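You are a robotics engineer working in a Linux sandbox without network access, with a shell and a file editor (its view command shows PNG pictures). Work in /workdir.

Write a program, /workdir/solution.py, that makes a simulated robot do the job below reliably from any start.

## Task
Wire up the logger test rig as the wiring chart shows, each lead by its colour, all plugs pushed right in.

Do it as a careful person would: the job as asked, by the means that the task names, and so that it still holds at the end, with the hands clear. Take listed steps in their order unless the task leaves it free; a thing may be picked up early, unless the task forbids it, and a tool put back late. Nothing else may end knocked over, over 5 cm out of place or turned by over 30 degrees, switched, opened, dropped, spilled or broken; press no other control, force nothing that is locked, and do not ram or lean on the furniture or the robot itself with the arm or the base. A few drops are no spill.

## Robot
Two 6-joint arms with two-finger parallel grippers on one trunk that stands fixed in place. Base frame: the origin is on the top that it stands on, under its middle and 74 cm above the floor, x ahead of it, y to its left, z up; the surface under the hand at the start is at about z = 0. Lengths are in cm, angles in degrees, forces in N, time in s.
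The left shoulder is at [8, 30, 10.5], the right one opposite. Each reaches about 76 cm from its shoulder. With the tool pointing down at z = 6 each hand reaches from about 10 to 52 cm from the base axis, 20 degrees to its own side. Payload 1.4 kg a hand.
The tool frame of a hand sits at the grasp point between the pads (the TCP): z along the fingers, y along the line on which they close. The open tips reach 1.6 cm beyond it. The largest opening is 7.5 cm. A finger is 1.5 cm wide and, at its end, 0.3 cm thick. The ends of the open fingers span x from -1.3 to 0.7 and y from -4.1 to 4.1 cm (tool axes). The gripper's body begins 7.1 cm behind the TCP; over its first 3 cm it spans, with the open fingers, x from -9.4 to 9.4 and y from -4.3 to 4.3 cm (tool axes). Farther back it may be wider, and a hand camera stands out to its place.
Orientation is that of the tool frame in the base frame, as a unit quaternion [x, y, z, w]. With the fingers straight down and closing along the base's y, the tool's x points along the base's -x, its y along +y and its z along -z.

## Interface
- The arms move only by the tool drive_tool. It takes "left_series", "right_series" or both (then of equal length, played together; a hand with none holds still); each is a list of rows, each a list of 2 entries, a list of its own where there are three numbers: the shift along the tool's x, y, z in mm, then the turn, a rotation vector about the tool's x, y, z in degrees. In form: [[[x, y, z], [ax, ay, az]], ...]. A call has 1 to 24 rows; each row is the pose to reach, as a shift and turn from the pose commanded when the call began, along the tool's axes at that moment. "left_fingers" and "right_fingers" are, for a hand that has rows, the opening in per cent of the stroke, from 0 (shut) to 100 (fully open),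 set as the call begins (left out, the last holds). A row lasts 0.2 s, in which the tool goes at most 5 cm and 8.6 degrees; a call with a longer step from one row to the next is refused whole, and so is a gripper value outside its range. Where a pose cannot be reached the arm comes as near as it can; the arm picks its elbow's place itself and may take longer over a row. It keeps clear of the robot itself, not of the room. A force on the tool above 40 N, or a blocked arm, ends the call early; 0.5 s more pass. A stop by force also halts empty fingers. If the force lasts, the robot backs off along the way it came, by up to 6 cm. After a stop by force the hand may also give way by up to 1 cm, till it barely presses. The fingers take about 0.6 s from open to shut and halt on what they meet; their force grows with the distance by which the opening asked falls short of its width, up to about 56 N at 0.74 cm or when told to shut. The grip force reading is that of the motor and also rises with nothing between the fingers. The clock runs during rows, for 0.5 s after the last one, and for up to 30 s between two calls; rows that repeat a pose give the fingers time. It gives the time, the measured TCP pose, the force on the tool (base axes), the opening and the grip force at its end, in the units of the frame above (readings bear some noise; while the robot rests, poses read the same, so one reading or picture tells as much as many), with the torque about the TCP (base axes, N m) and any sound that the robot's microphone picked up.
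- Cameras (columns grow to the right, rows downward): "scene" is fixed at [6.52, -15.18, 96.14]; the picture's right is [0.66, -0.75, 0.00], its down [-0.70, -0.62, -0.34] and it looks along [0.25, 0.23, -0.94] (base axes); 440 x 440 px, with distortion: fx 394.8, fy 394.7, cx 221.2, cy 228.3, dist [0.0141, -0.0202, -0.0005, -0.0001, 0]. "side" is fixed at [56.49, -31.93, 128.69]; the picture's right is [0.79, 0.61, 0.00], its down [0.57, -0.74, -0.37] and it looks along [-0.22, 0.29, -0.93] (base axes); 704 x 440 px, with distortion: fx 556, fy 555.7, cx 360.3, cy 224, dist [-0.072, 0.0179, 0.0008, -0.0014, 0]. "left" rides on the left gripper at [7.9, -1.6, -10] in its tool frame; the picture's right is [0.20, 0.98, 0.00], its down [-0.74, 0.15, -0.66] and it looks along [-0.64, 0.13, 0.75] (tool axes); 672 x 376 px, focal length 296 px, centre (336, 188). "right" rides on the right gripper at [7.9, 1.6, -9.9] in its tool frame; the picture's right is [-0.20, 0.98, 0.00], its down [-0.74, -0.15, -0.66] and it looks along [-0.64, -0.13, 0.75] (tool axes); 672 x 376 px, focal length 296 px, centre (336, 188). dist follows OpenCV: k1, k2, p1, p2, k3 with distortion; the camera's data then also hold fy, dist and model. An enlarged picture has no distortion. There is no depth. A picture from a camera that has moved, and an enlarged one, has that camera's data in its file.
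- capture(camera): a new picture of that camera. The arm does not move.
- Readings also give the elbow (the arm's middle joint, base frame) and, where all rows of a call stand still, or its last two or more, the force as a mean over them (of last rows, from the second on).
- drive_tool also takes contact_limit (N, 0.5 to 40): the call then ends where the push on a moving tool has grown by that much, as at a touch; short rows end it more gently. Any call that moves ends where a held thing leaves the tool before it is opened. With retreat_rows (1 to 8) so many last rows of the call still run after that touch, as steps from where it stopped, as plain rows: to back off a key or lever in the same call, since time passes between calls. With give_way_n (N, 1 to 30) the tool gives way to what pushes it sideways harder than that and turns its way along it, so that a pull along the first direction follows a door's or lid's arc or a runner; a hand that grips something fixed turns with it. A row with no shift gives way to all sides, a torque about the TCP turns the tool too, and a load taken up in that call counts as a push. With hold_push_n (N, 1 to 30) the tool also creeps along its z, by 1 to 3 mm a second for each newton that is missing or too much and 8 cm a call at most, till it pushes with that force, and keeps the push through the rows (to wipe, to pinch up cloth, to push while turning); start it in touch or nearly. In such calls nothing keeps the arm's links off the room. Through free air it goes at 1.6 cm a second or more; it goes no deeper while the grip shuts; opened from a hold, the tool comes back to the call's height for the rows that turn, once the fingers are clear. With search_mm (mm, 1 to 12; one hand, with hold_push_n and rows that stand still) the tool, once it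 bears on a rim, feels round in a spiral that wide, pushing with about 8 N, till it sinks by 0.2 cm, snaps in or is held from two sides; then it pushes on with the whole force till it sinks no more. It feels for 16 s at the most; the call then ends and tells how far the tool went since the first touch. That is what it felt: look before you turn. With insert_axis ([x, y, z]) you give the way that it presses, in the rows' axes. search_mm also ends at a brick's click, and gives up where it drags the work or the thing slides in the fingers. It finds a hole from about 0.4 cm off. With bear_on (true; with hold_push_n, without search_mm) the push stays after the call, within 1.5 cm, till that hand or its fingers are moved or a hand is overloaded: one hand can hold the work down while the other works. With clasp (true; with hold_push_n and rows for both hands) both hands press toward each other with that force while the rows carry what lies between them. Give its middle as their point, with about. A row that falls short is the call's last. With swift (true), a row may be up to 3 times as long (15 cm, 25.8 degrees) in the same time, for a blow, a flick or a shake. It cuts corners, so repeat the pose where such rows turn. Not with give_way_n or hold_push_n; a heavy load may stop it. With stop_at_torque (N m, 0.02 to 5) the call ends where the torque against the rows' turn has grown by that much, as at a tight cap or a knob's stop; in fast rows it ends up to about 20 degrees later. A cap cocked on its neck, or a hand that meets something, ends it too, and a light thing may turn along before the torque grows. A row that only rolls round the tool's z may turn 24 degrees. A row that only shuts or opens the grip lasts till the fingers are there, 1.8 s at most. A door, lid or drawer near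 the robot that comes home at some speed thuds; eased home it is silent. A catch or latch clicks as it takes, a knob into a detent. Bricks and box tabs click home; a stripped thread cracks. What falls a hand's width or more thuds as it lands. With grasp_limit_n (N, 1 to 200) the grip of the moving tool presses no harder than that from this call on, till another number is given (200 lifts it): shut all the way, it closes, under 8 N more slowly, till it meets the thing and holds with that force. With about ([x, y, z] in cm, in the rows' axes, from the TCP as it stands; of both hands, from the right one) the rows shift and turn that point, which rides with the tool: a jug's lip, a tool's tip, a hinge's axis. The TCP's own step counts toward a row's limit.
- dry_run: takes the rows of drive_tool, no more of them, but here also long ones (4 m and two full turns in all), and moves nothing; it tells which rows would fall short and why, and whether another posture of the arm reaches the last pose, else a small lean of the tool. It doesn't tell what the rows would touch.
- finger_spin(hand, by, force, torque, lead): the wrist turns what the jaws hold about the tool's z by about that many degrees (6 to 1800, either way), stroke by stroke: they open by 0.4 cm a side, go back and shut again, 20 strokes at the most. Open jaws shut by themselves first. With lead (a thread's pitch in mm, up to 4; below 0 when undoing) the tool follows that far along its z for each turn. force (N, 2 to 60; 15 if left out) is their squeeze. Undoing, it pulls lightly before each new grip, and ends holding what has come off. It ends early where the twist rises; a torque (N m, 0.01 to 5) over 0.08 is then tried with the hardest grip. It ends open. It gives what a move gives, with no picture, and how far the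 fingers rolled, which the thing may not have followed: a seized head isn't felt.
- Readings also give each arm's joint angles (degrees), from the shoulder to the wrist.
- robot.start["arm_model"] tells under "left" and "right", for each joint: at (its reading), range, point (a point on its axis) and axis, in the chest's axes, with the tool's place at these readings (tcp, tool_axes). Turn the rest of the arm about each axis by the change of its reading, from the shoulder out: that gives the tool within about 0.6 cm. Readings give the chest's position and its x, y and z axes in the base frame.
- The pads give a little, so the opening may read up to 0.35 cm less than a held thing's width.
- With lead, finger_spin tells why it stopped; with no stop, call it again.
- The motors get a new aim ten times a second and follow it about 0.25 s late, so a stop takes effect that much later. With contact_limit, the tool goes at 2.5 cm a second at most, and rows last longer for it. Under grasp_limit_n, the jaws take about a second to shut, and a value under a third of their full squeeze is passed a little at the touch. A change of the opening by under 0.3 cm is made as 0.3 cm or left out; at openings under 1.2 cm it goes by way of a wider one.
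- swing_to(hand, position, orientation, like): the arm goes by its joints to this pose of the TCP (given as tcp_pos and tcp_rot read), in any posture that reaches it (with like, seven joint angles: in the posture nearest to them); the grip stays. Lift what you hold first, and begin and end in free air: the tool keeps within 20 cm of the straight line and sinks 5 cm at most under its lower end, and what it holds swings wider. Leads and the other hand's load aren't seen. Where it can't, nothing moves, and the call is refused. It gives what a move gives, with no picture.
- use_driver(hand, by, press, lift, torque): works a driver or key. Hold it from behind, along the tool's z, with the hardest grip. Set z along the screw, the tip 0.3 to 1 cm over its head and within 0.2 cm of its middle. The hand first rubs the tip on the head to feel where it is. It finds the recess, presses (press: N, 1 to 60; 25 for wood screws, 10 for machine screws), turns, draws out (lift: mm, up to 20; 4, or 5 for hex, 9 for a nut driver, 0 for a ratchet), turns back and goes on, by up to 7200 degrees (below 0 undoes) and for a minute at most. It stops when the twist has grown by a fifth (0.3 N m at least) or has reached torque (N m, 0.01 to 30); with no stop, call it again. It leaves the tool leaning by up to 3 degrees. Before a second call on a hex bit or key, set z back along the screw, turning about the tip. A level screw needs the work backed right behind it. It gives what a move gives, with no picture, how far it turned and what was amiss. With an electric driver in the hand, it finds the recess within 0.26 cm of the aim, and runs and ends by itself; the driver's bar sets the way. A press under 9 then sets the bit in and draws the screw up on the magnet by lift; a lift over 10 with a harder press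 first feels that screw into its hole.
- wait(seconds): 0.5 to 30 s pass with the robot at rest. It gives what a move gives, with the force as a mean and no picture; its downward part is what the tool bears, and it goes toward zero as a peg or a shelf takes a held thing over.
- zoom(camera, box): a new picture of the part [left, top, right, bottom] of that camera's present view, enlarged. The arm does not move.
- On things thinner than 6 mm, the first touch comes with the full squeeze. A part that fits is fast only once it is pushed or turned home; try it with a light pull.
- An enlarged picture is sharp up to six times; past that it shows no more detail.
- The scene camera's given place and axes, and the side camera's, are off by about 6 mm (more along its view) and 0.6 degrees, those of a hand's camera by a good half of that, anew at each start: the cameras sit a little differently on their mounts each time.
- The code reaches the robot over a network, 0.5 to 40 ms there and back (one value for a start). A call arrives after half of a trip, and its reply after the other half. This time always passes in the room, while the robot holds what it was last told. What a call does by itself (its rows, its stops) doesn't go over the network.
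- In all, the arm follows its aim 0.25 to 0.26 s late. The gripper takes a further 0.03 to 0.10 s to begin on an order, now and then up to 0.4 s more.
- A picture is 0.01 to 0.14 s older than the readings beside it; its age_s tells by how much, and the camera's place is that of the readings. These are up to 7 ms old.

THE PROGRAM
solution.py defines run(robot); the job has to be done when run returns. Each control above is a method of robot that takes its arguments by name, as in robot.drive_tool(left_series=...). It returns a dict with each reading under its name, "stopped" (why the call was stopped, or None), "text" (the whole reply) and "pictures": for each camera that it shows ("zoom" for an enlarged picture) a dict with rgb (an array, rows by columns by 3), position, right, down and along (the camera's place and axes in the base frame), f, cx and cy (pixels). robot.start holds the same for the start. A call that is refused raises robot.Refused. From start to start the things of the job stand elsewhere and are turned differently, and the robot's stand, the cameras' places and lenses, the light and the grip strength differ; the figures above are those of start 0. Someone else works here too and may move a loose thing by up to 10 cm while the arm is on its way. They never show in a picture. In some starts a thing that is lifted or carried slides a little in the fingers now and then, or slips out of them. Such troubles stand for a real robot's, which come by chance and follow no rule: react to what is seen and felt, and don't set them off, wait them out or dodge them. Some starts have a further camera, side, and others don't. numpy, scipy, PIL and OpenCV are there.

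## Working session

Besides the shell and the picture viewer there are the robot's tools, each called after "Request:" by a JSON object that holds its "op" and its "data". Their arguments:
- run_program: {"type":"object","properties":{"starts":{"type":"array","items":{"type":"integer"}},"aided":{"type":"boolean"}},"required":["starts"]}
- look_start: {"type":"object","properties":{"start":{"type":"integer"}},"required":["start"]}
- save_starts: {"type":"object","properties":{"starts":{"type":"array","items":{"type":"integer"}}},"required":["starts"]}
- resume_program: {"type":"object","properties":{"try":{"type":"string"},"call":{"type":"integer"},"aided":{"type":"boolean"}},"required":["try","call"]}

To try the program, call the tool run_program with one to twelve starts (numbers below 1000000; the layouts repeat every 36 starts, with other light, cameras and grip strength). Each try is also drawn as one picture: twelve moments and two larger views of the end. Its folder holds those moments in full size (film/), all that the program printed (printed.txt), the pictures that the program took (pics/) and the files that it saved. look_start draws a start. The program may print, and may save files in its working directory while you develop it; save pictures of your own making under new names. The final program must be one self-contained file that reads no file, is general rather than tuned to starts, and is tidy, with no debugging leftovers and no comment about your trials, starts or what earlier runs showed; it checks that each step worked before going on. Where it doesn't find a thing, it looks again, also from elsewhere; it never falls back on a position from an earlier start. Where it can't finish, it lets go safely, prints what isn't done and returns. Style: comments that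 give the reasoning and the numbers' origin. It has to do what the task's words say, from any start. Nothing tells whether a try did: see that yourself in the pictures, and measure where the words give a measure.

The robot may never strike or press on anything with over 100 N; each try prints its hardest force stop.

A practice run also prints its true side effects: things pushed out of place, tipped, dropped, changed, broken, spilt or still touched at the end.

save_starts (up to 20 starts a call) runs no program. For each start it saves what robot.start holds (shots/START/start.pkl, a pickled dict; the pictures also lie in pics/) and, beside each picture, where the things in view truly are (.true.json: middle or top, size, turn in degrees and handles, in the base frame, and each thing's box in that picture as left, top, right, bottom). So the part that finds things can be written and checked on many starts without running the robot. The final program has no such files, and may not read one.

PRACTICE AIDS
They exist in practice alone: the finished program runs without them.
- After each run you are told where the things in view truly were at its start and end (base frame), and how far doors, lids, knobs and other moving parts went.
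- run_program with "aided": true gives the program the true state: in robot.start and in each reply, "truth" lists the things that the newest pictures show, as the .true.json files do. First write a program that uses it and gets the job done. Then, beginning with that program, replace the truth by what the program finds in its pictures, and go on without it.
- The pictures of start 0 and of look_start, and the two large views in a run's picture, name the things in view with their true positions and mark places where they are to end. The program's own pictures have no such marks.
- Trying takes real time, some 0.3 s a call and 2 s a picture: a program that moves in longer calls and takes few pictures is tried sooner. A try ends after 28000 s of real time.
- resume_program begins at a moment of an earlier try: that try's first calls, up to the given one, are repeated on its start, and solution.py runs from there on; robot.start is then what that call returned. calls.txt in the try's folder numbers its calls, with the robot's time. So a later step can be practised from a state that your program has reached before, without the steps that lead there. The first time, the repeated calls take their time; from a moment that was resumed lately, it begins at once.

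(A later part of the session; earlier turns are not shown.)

```bash
cd /workdir/dev; sed -n 311,600p p6_job.py; cat rec.py; cat s2.sh; cat sub.py
```

```text
        roll = socket_roll(arm, self.held, socket)
        if roll is None:
            raise Trouble('the plug sits askew in the fingers')
        note('room', clearance([tool_for(self.held, in_socket(socket), roll)], arm.opening), roll)
        target, ends = tool_for(self.held, in_socket(socket, -1.6), roll), []
        for T in (arm.tool, target):        # both ends of the trip along the rig keep 1.5 cm from it
            points = apply(T, hand_points(HELD_WIDTHS[1]))
            front = max(points[points[:, 2] < T[2, 3] + 4, 0].max(), (T @ self.held)[0, 3] + PIN_LENGTH)
            ends.append(shifted(T, [min(-1.5 - front, 0), 0, CARRY_Z - (T @ self.held)[2, 3]]))
        try:
            self.haul(*ends, target)
        except Caught:      # a lead that has got round the fingers slides off them high over the rig's front
            high = [shifted(T, [3.5, 0, SAFE_Z - CARRY_Z]) for T in ends]
            note('high', all(map(arm.reaches, high)))
            if not all(map(arm.reaches, high)):
                raise
            self.haul(ends[0], *high, ends[1], target)
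        return roll

    def enter(self, socket, roll):
        """Gets the pin into the hole, which takes it from 0.2 cm off at most.

        Straight at it first, then feeling round in a spiral, then about points round the aim.
        """
        arm = self.arm
        straight = [(-0.3, 0, 0, 0), (-0.1, 0, 0, 1), (0.1, 0, 0, 2)]
        spiral = [(min(0.15 * k - 0.3, 0.15), 0.025 * k * np.cos(k), 0.025 * k * np.sin(k), min(0.5 * k, 1.5))
                  for k in range(22)]
        aims = [(0, 0)] * 3 + [(0, 0.25), (0, -0.25), (0.25, 0), (-0.25, 0)]
        for count, aim in enumerate(aims):
            arm.look(0.6)
            self.check_grip()
            arm.settle(tool_for(self.held, shifted(in_socket(socket, -0.55), [0, *aim]), roll))
            rows = np.array((spiral if count > 1 else straight) + [(0.3, 0, 0, 3)] * 2) + [0, *aim, 0]
            depth, left, up = self.lead_pin(socket, roll, rows)
            note('tap', socket, np.array([depth, left, up]), np.array(arm.strain))
            # On the rim the tip stays at -0.1; in the hole it runs freely to 0.3, and 7 N take it to 0.8.
            if 0.08 < depth < 0.7:
                depth, *aside = self.lead_pin(socket, roll, [(0.5, left, up, 5), (0.7, left, up, 7), (0.7, left, up, 7)])
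                note('in', depth, np.array(aside))
                if depth > 0.5 and np.hypot(aside[0] - left, aside[1] - up) < 0.3:
                    return
            self.lead_pin(socket, roll, [(0, left, up, 0), (-0.4, left, up, -1), (-0.8, 0, 0, -1), (-1.2, 0, 0, 0)])
        raise Trouble(f'the pin did not find {socket}')

    def push_home(self, socket, roll):
        """Pushes harder each time till the plug snaps in, which takes about 14 N. Gives whether it did.

        Each push eases off within its call: one that lasts would read as a blocked arm.
        """
        left, up = np.clip(self.tip(socket)[1:], -0.15, 0.15)

        def push(*steps):
            depth = min(self.tip(socket)[0] + 0.3, SEATED)
            with contextlib.suppress(Trouble):      # whatever stopped it, the look afterwards tells
                self.lead_pin(socket, roll, [(depth, left, up, force) for force in steps])
            note('push', steps, self.tip(socket), self.arm.heard, self.arm.reply['stopped'] or '')

        for most in (14, 16, 18):
            push(9, most - 3, most, most, most - 4, 8)
            snapped = 'snap' in self.arm.heard
            # Deeper than 1.42 the plug is home already, or it slides in the fingers, or the whole rig gives way.
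            if snapped or self.tip(socket)[0] > 1.42 or self.arm.opening < HELD_WIDTHS[0]:
                break
        if snapped:     # the snap comes 0.1 before the end
            push(11, 14, 14, 10, 8)
        push(6, 3, 1, 0)
        return snapped

    def plug_in(self, socket, roll):
        """Puts the held plug into the socket before it, and lets go."""
        self.enter(socket, roll)
        self.filled.add(socket)     # whatever happens from here on, a look at the socket comes next
        # A pin that has wedged stops 0.5 short and needs a new grip. Deeper than that, a lead lies between.
        if not self.push_home(socket, roll) and (self.tip(socket)[0] > 0.92 or np.abs(self.arm.strain).max() > 1):
            self.pull_out(socket, roll)
            raise Trouble('a lead has caught on the pin')
        self.let_go()

    def pull_out(self, socket, roll):
        """Pulls harder each time till the held plug comes out of its socket, which takes 5 to 8 N."""
        for most in (5, 8, 11):
            pulls = [(0.8, 0, 0, -most / 2), (0.7, 0, 0, -most), (0.6, 0, 0, -most), (-0.5, 0, 0, -2)]
            depth = self.lead_pin(socket, roll, pulls + [(-1.6, 0, 0, 0)] * 2)[0]
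            note('pull', most, float(depth), self.arm.heard, self.arm.opening)
            if depth < -0.5:
                return
        raise Trouble('the plug does not come out')

    def close_view(self, socket, aside):
        """An enlarged picture of a socket from above, its place set right by the socket's rim; or None."""
        views = self.look_at(middle_of(in_socket(socket)), 9, 2, aside)
        if not views:
            return None
        whole, view = views
        shift = rim_shift(view, socket)
        if shift is not None:
            if abs(shift[0]) > 0.2:     # twice the usual error: the rig has slid, as it may from 16 N on
                note('slid', socket, shift)
                for arm in self.arms:
                    arm.calibration.loosen()
            self.arm.calibration.keep(whole, [(list(SOCKETS).index(socket), whole.project(mouth(socket) + shift))])
            view.T = shifted(view.T, -shift)
        return view

    def inspect(self, socket):
        """Looks down on a socket, and notes whether its plug is in it and right in. Gives the plug's depth."""
        guesses = [in_socket(socket, SEATED - out) for out in (0, 0.35, 0.7, 1.05)]
        fits, edges, depth = [], 0, 0
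        for view in filter(None, (self.close_view(socket, aside) for aside in (0, 7, -7))):
            plug, edges = best_fit([view], guesses, [0.25, 0.05, 0.005, 20, 0.1, 2.5])
            share = colour_share(view, COLOUR_OF[socket], plug)
            note('inspect', socket, float(plug[0, 3] + PIN_LENGTH), edges, share, view=view, plug=plug)
            fits.append((edges * (share > 0.4), plug[0, 3] + PIN_LENGTH))
            edges = max(fits)[0]
            depth = np.mean([seen for agreement, seen in fits if agreement > edges - 0.1])
            if edges > 0.7 and depth > SEATED:      # one view is good to 0.02; in doubt, more are taken
                break
        self.filled.discard(socket)
        self.home.discard(socket)
        if edges > 0.55:
            self.filled.add(socket)
            # Plugs that are right in read 1.30, those at their catch 1.21. A taut lead keeps them there.
            if depth > (1.255 if self.pushes[socket] < 2 else 1.17):
                self.home.add(socket)
        return depth

    def grip_plugged(self, socket, depth):
        """Grips a plug in a socket, well back. Gives the hand's roll."""
        self.held = inv(grip_pose(pose(), 38, 2.1))
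        for arm in self.nearer_arms(SOCKETS[socket]):
            roll = socket_roll(arm, self.held, socket)
            if roll is not None:
                tool = tool_for(self.held, in_socket(socket, min(depth, SEATED)), roll)
                self.use(arm)
                self.travel(tool @ pose([0, 0, -3]), OPENING - 0.3)
                arm.move(tool, step=1.0)
                arm.settle(tool)
                arm.fingers(FIRM)
                return roll
        raise Trouble(f'no arm reaches {socket}')

    def untangle(self, socket):
        """Unplugs a half-wired lead, draws it up out of the others, lays it on top of them and plugs it in again.

        The lead is 40 cm long. To get that high, the hand has to lean back till its fingers are level.
        """
        colour, y, other = COLOUR_OF[socket], SOCKETS[socket], SOCKETS[OTHER_END[socket]]
        self.inspect(OTHER_END[socket])
        if OTHER_END[socket] in self.filled:        # the plug that gave trouble has got in after all
            return
        roll = self.grip_plugged(socket, SEATED)
        target = tool_for(self.held, in_socket(socket, -1.6), roll)
        above = shifted(target, [0, 0, 4])
        # The loose end is to land beyond the other leads, and toward its own socket.
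        for x, share in itertools.product((-19, -16, -13), (1, 0.7, 0.4)):
            landing = y + share * (other - y)
            way = [above, *(pose(position, tool_axes(0, tilt)) for position, tilt in (
                ([-8, y, 25], 75), ([-11, y, 51], 100), ([x, landing, 48], 100),
                ([x, landing, 38], 85), ([x + 2, y, 20], 55))), above]
            if all(map(self.arm.reaches, route(target, way, 8, 30))):
                break
        else:
            raise Trouble('the arm cannot lift the lead clear')
        note('untangle', socket, x, share)
        self.home.discard(socket)
        self.pull_out(socket, roll)
        self.trail = [shifted(target, [-2, 0, 0])]
        try:
            self.haul(*way, target, most=3)     # about 4.5 N; 6 N would lever the plug out of the fingers
            self.places[colour] = [lying([x, landing], 0)]
        except Caught:
            note('knotted')
            self.arm.move(*self.trail[:0:-1], target, step=1.5)
        del self.trail[1:]
        self.filled.discard(socket)
        self.looped.discard(colour)
        self.plug_in(socket, roll)

    # -- the whole

    def moves(self):
        """The loose plugs, each with a socket for it, as (colour, plug, socket), the best to go on with first."""
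        plugs, legs = {}, []
        for colour, sockets in CHART.items():
            loose = self.places[colour][:len(set(sockets) - self.filled)]
            plugs.update({Site(colour, *np.round(plug[:2, 3], 1), round(heading(plug))): plug for plug in loose})
            legs += [Leg(socket, loose[0][1, 3] if loose else SOCKETS[OTHER_END[socket]], colour in self.looped)
                     for socket in sockets if socket in self.filled]
        return [(site.colour, plugs[site], socket) for site, socket in next_move(plugs, legs)]

    def place_plug(self, colour):
        """Takes one of a lead's loose plugs to its socket, or, if it lies badly, to a better place."""
        self.places[colour] = self.find(colour)
        _, guess, socket = next(move for move in self.moves() if move[0] == colour)
        others = [other for other in self.places[colour] if other is not guess]
        arms = sorted(self.nearer_arms(guess[1, 3]), key=lambda arm: not (arm.reaches(grip_pose(guess)) and serves(arm, socket)))
        plug, clutter = self.study(colour, guess, arms)
        arm, grip, tool, way = self.plan(plug, socket, clutter)
        self.use(arm)
        self.take_hold(colour, plug, grip, tool, way[0])
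        clutter.part(way, 0)
        clutter.part([way[-1], tool], arm.opening)
        if grip.kind != 'plugging':
            self.places[colour] = others + [self.move_aside(plug, socket, clutter)]
            return
        self.plug_in(socket, self.carry(socket, clutter))
        first = SOCKETS[OTHER_END[socket]]
        if OTHER_END[socket] in self.filled and (plug[1, 3] - first) * (SOCKETS[socket] - first) < 0:
            self.looped.add(colour)
        self.places[colour], self.failures[colour] = others, 0

    def advance(self, colour):
        """Does the next thing that a lead needs."""
        plugged = [socket for socket in CHART[colour] if socket in self.filled]
        unchecked = [socket for socket in plugged if socket not in self.home]
        for socket in unchecked:
            depth = self.inspect(socket)
            if socket in self.filled - self.home:
                self.pushes[socket] += 1
                self.push_home(socket, self.grip_plugged(socket, depth))
                self.let_go()
            elif OTHER_END[socket] not in self.filled:      # the lead has drawn its other plug along
                self.places[colour] = self.find(colour)
        if unchecked:
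            return
        if plugged and self.failures[colour] >= 2:
            self.failures[colour] = -1      # it gets three tries before the next time
            self.untangle(plugged[0])
        else:
            self.place_plug(colour)

    def attempt(self, step, subject):
        """Does a step. If it fails, a held plug goes back the way it came, and the hand comes up empty."""
        try:
            step(subject)
        except self.mishaps as trouble:
            note('TROUBLE', subject, trouble)
            self.failures[subject] += 1
            with contextlib.suppress(*self.mishaps):
                if self.trail and self.arm.opening > self.arm.asked + 0.06:
                    self.arm.move(*self.trail[::-1], step=1.5)
            with contextlib.suppress(*self.mishaps):
                if self.arm and (self.trail or self.arm.tool[2, 3] < SAFE_Z - 1):
                    self.let_go()

    def wire(self):
        """Goes on till each lead is done or has had 12 steps, of which it needs 4 if all goes well."""
        steps = collections.Counter()
        while True:
            # First what has just been pushed in is checked, then leads are sought whose place is unknown.
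            urgent = [COLOUR_OF[socket] for socket in SOCKETS if socket in self.filled - self.home]
            urgent += [colour for colour in CHART if not self.places[colour] and not steps[colour]]
            queue = [colour for colour in urgent + [colour for colour, _, _ in self.moves()] + list(CHART)
                     if steps[colour] < 12 and not self.home >= set(CHART[colour])]
            if not queue:
                return
            steps[queue[0]] += 1
            self.attempt(self.advance, queue[0])

    def run(self):
        self.survey()
        for _ in range(3):
            self.wire()
            # Work on later leads may have pulled at earlier ones, so every socket is checked again.
            for socket in SOCKETS:
                self.attempt(self.inspect, socket)
            note('round', len(self.home))
            if len(self.home) == len(SOCKETS):
                break


def run(robot):
    job = Job(robot)
    try:
        job.run()
    except job.mishaps as trouble:
        print(f'Stopped: {trouble}.')
    with contextlib.suppress(*job.mishaps):
        job.park()
    missing = [f'the {COLOUR_OF[socket]} plug in {socket}' for socket in SOCKETS if socket not in job.home]
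    print('Not done: ' + ', '.join(missing) + '.' if missing else 'All 14 plugs are right in.')


# ---- development only: records every call
np.set_printoptions(precision=2,suppress=True,linewidth=170)
_NOTES=[]; _LINES=[]
def note(*a,view=None,plug=None):
    n=len(_REC.log); _LINES.append('%d '%n+' '.join('%.2f'%x if isinstance(x,float) else str(x) for x in a))
    open('notes.txt','a').write(_LINES[-1]+'\n')
    for v in ([] if view is None else view if isinstance(view,list) else [view]): _NOTES.append((v.n,a[0],v.T,plug))
class _Rec:
    def __init__(s, robot):
        s._r, s.start, s.Refused, s.log, s.views = robot, robot.start, robot.Refused, [], []
    def __getattr__(s, name):
        def call(**kw):
            try:
                r = getattr(s._r, name)(**kw)
            except s.Refused as e:
                s.log.append((name, kw, 'refused: %s' % e)); raise
            q=dict(r); q['pictures']={c:dict(p,rgb=cv2.imencode('.png',np.ascontiguousarray(p['rgb']))[1]) for c,p in r.get('pictures',{}).items()}
            s.log.append((name, kw, q))
            return r
        return call
_run = run
_VS={}; _vinit=View.__init__
def _v(self,picture,arm):
    _vinit(self,picture,arm); self.n=len(_REC.log); _VS[len(_REC.log)]=dict(T=self.T,hand=arm.name,wood=arm.wood,errors=arm.errors,lash=arm.lash,joints=arm.joints,opening=arm.opening,filled=set(arm.filled))
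View.__init__=_v
def run(robot):
    import pickle, traceback
    rec = _Rec(robot)
    globals()['_REC'] = rec
    try:
        _run(rec)
    except Exception:
        print(traceback.format_exc()[-900:])
    finally:
        import resource; note('memory',resource.getrusage(resource.RUSAGE_SELF).ru_maxrss//1000,'cpu',resource.getrusage(resource.RUSAGE_SELF).ru_utime)
        pickle.dump(dict(start=robot.start, log=rec.log, notes=_NOTES, views=_VS), open('log.pkl', 'wb'))
        open('notes.txt','w').write('\n'.join(_LINES)+'\n')
#!/bin/bash
for d in ../runs/$1_start*; do echo "== $(basename $d) $(awk '/ inspect /{if ($6>0.55 && $5<1.255 && $7>0.4) s=s" "$3"_"$4":"$5} END{print substr(s,1,150)}' $d/notes.txt)"; grep -E " (TROUBLE|untangle|knotted|MISS|slid)| round (1[0-3]|[0-9])$" $d/notes.txt | sed -e 's/  */ /g' | cut -c1-100 | head -14; done
def sub(f,a,b,n=1):
    s=open(f).read(); assert s.count(a)==n,(f,a,s.count(a)); open(f,'w').write(s.replace(a,b))
def between(f,a,b,new):
    s=open(f).read(); i=s.index(a); j=s.index(b,i); open(f,'w').write(s[:i]+new+s[j:])
```

```bash
cd /workdir/dev; ls; ls ../shots | head -50 | tr '\n' ' '; df -h /workdir | tail -1
```

```text
L.py
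af.sh
build.sh
cal0.pkl
cal12.pkl
cal5.pkl
dryxy.pkl
e1.py
e2.py
e3.py
e4.py
ed.py
errmodel.py
errmodel2.py
errmodel_g.py
feat.pkl
fn.py
geo.py
ins.pkl
kin.py
lg.py
mk.sh
mkr.sh
mont.py
new_src.py
nt.sh
old
ortho.py
p1_base.py
p2_arm.py
p3_rig.py
p4_see.py
p5_grip.py
p6_job.py
plane0.pkl
plane12.pkl
plane5.pkl
rec.py
replay.py
res.pkl
rim.pkl
s2.sh
sc.py
sfm.py
sfm0.pkl
sfm0b.pkl
sfm12.pkl
sfm12b.pkl
sfm5.pkl
sfm5b.pkl
show.py
sift_ba.py
sm.sh
sub.py
sv_13.pkl
sv_17.pkl
sv_20.pkl
sv_26.pkl
sv_29.pkl
sv_33.pkl
sv_34.pkl
sv_4.pkl
sv_7.pkl
sw.sh
switch.py
t_2nd.py
t_b.py
t_blk.py
t_c.py
t_cal.py
t_cl.py
t_col.py
t_dims.py
t_dims2.py
t_dry.py
t_dry2.py
t_dry3.py
t_enc.py
t_f.py
t_f2.py
t_far.py
t_fd.py
t_fric.py
t_fs.py
t_g.py
t_geo.py
t_h.py
t_hi.py
t_ik.py
t_ins.py
t_ins2.py
t_k.py
t_lp.py
t_m.py
t_ns.py
t_oor.py
t_ord.py
t_ord2.py
t_p.py
t_part.py
t_push.py
t_q.py
t_r.py
t_res.py
t_res2.py
t_rim.py
t_sink.py
t_slip.py
t_sp.py
t_str.py
t_way.py
t_x.py
tab.py
trueposes.pkl
v
x1.py
x10.py
x11.py
x12.py
x2.py
x3.py
x4.py
x5.py
x6.py
x7.py
x8.py
x9.py
0 1 10 11 12 13 14 15 16 17 18 19 2 20 21 22 23 24 25 26 27 28 29 3 30 31 32 33 34 35 4 5 6 7 8 9 /dev/vda        252G   35G   47G  43% /
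```

```bash
cd /workdir; ls shots/0 shots/0/pics; ls runs/045_start186 | head; ls runs/045_start186/pics | head -20; ls runs/045_start186/film
```

```text
shots/0:
pics
start.pkl

shots/0/pics:
000_left.json
000_left.png
000_left.true.json
000_right.json
000_right.png
000_right.true.json
000_scene.json
000_scene.png
000_scene.true.json
000_side.json
000_side.png
000_side.true.json
calls.txt
film
film.png
log.pkl
notes.txt
pics
printed.txt
solution.py
000_left.json
000_left.png
000_right.json
000_right.png
000_scene.json
000_scene.png
000_side.json
000_side.png
003_left.json
003_left.png
005_left.json
005_left.png
008_left.json
008_left.png
010_left.json
010_left.png
012_left.json
012_left.png
015_left.json
015_left.png
00_0s.png
01_43s.png
02_79s.png
03_120s.png
04_168s.png
05_235s.png
06_325s.png
07_449s.png
08_614s.png
09_726s.png
10_849s.png
11_990s.png
```

View /workdir/start0/pics/000_scene.png

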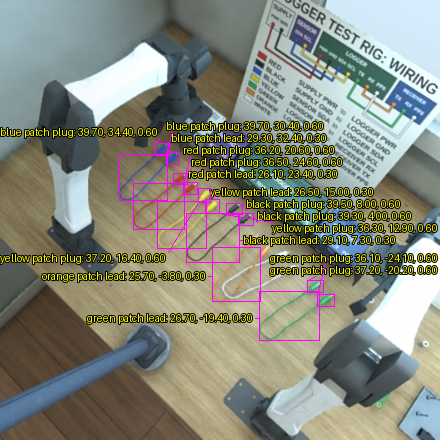

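```bash
cd /workdir/dev; cat > t_chart.py <<'E'
import cv2,numpy as np,pickle,glob
sift=cv2.SIFT_create()
# reference: chart quad in start 0's scene picture
ref=cv2.imread('../shots/0/pics/000_scene.png')
def up(i): return cv2.resize(i,None,fx=3,fy=3,interpolation=cv2.INTER_CUBIC)
quad=np.float32([[272,-22],[470,75],[385,222],[232,110]])*3
H0=cv2.getPerspectiveTransform(quad,np.float32([[0,0],[520,0],[520,380],[0,380]]))
R=cv2.warpPerspective(up(ref),H0,(520,380)); kr,dr=sift.detectAndCompute(R,None)
tiles=[]
for s in range(36):
    best=None
    for f in glob.glob(f'../shots/{s}/pics/000_s*.png'):
        I=up(cv2.imread(f)); k,d=sift.detectAndCompute(I,None)
        m=[a for a,b in cv2.BFMatcher().knnMatch(dr,d,k=2) if a.distance<0.8*b.distance]
        if len(m)<6: continue
        H,inl=cv2.findHomography(np.float32([k[a.trainIdx].pt for a in m]),np.float32([kr[a.queryIdx].pt for a in m]),cv2.RANSAC,4)
        if H is not None and (best is None or inl.sum()>best[0]): best=(inl.sum(),cv2.warpPerspective(I,H,(520,380)))
    t=best[1] if best else np.zeros((380,520,3),np.uint8)
    cv2.putText(t,f'{s}:{best[0] if best else 0}',(400,370),0,0.8,(0,0,255),2); tiles.append(cv2.resize(t,(330,241),interpolation=cv2.INTER_AREA))
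cv2.imwrite('v/a.png',np.vstack([np.hstack(tiles[i:i+6]) for i in range(0,36,6)]))
E
python3 t_chart.py
```

```text
(no output)
```

View /workdir/dev/v/a.png

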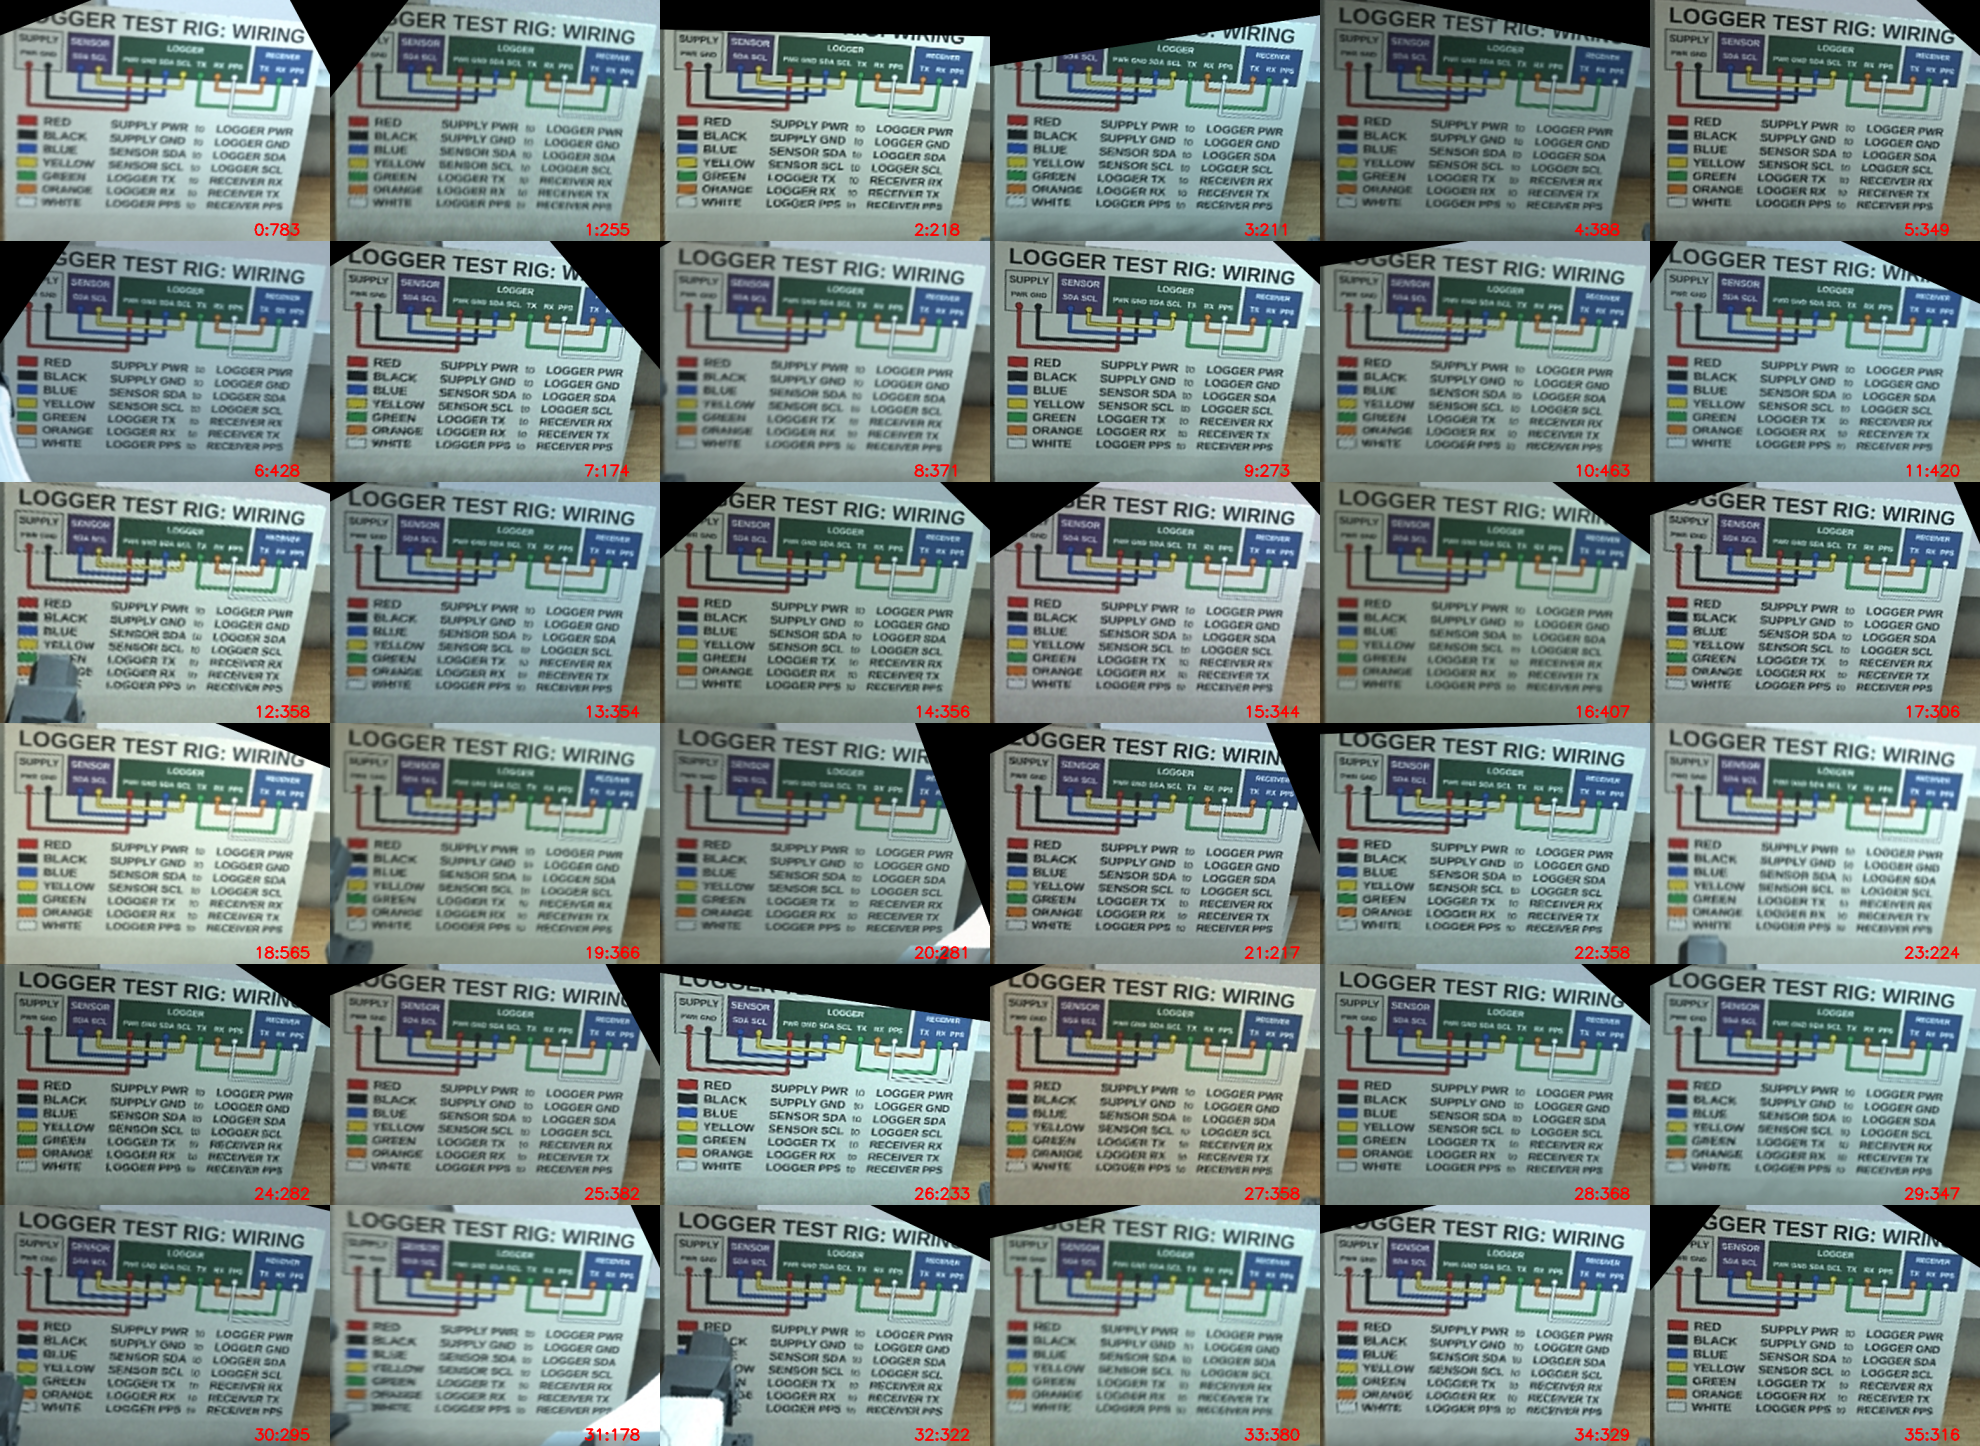

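```bash
cd /workdir/dev; awk 'length>120 && !/note\(/ {print FILENAME":"FNR": "length}' p?_*.py | tr '\n' ' '; echo; awk 'length>120 && !/note\(/ {print}' p?_*.py; python3 -V; python3 -c "
from scipy.spatial import KDTree; import numpy as np
print(KDTree(np.zeros((0,2))).query(np.zeros((2,2)))[0], KDTree(np.zeros((3,2))).query(np.zeros((0,2)))[0])"
```

```text
p2_arm.py:143: 125 p2_arm.py:185: 123 p4_see.py:227: 121 p4_see.py:410: 123 p5_grip.py:260: 122 p6_job.py:208: 121 p6_job.py:298: 124 p6_job.py:306: 123 p6_job.py:349: 121 p6_job.py:507: 129 
        needed = np.sqrt(np.maximum(np.square(np.add([10.4, 16.2], self.margin)) - np.maximum(away[:, 2] - 10.5, 0) ** 2, 0))
        options = {} if opening is None else {self.name + '_fingers': float(opening / 7.5 * 100), 'grasp_limit_n': squeeze}
        edges.append((side * CONE_WIDE - [BODY_LENGTH, 0, 0], side * CONE_NARROW - [BODY_LENGTH + CONE_LENGTH, 0, 0], 5))
    points = np.stack(np.meshgrid(level, level, np.arange(0.2, 7.5, 0.2)), -1).reshape(-1, 3) + middle_of(plug) * [1, 1, 0]
                end, yaw = y + side * np.clip(spread, -17, 17), side * np.clip(4 * (spread - 4) - 3 * (site.x + 4), 0, 70)
        if grip.kind == 'cable':        # it lies so low that the tips have to touch the bench; held gently, it reads 0.2
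        poses = [tool_for(self.held, shifted(in_socket(socket, depth), [0, left, up]), roll) for depth, left, up, _ in rows]
        way = clutter.way_out(arm, self.trail[0], arm.opening, axis, itertools.product((0, 1.5, 3), (0, 1.5, -1.5, 3, -3)))
                depth, *aside = self.lead_pin(socket, roll, [(0.5, left, up, 5), (0.7, left, up, 7), (0.7, left, up, 7)])
        arms = sorted(self.nearer_arms(guess[1, 3]), key=lambda arm: not (arm.reaches(grip_pose(guess)) and serves(arm, socket)))
Python 3.13.15
[inf inf] []
```

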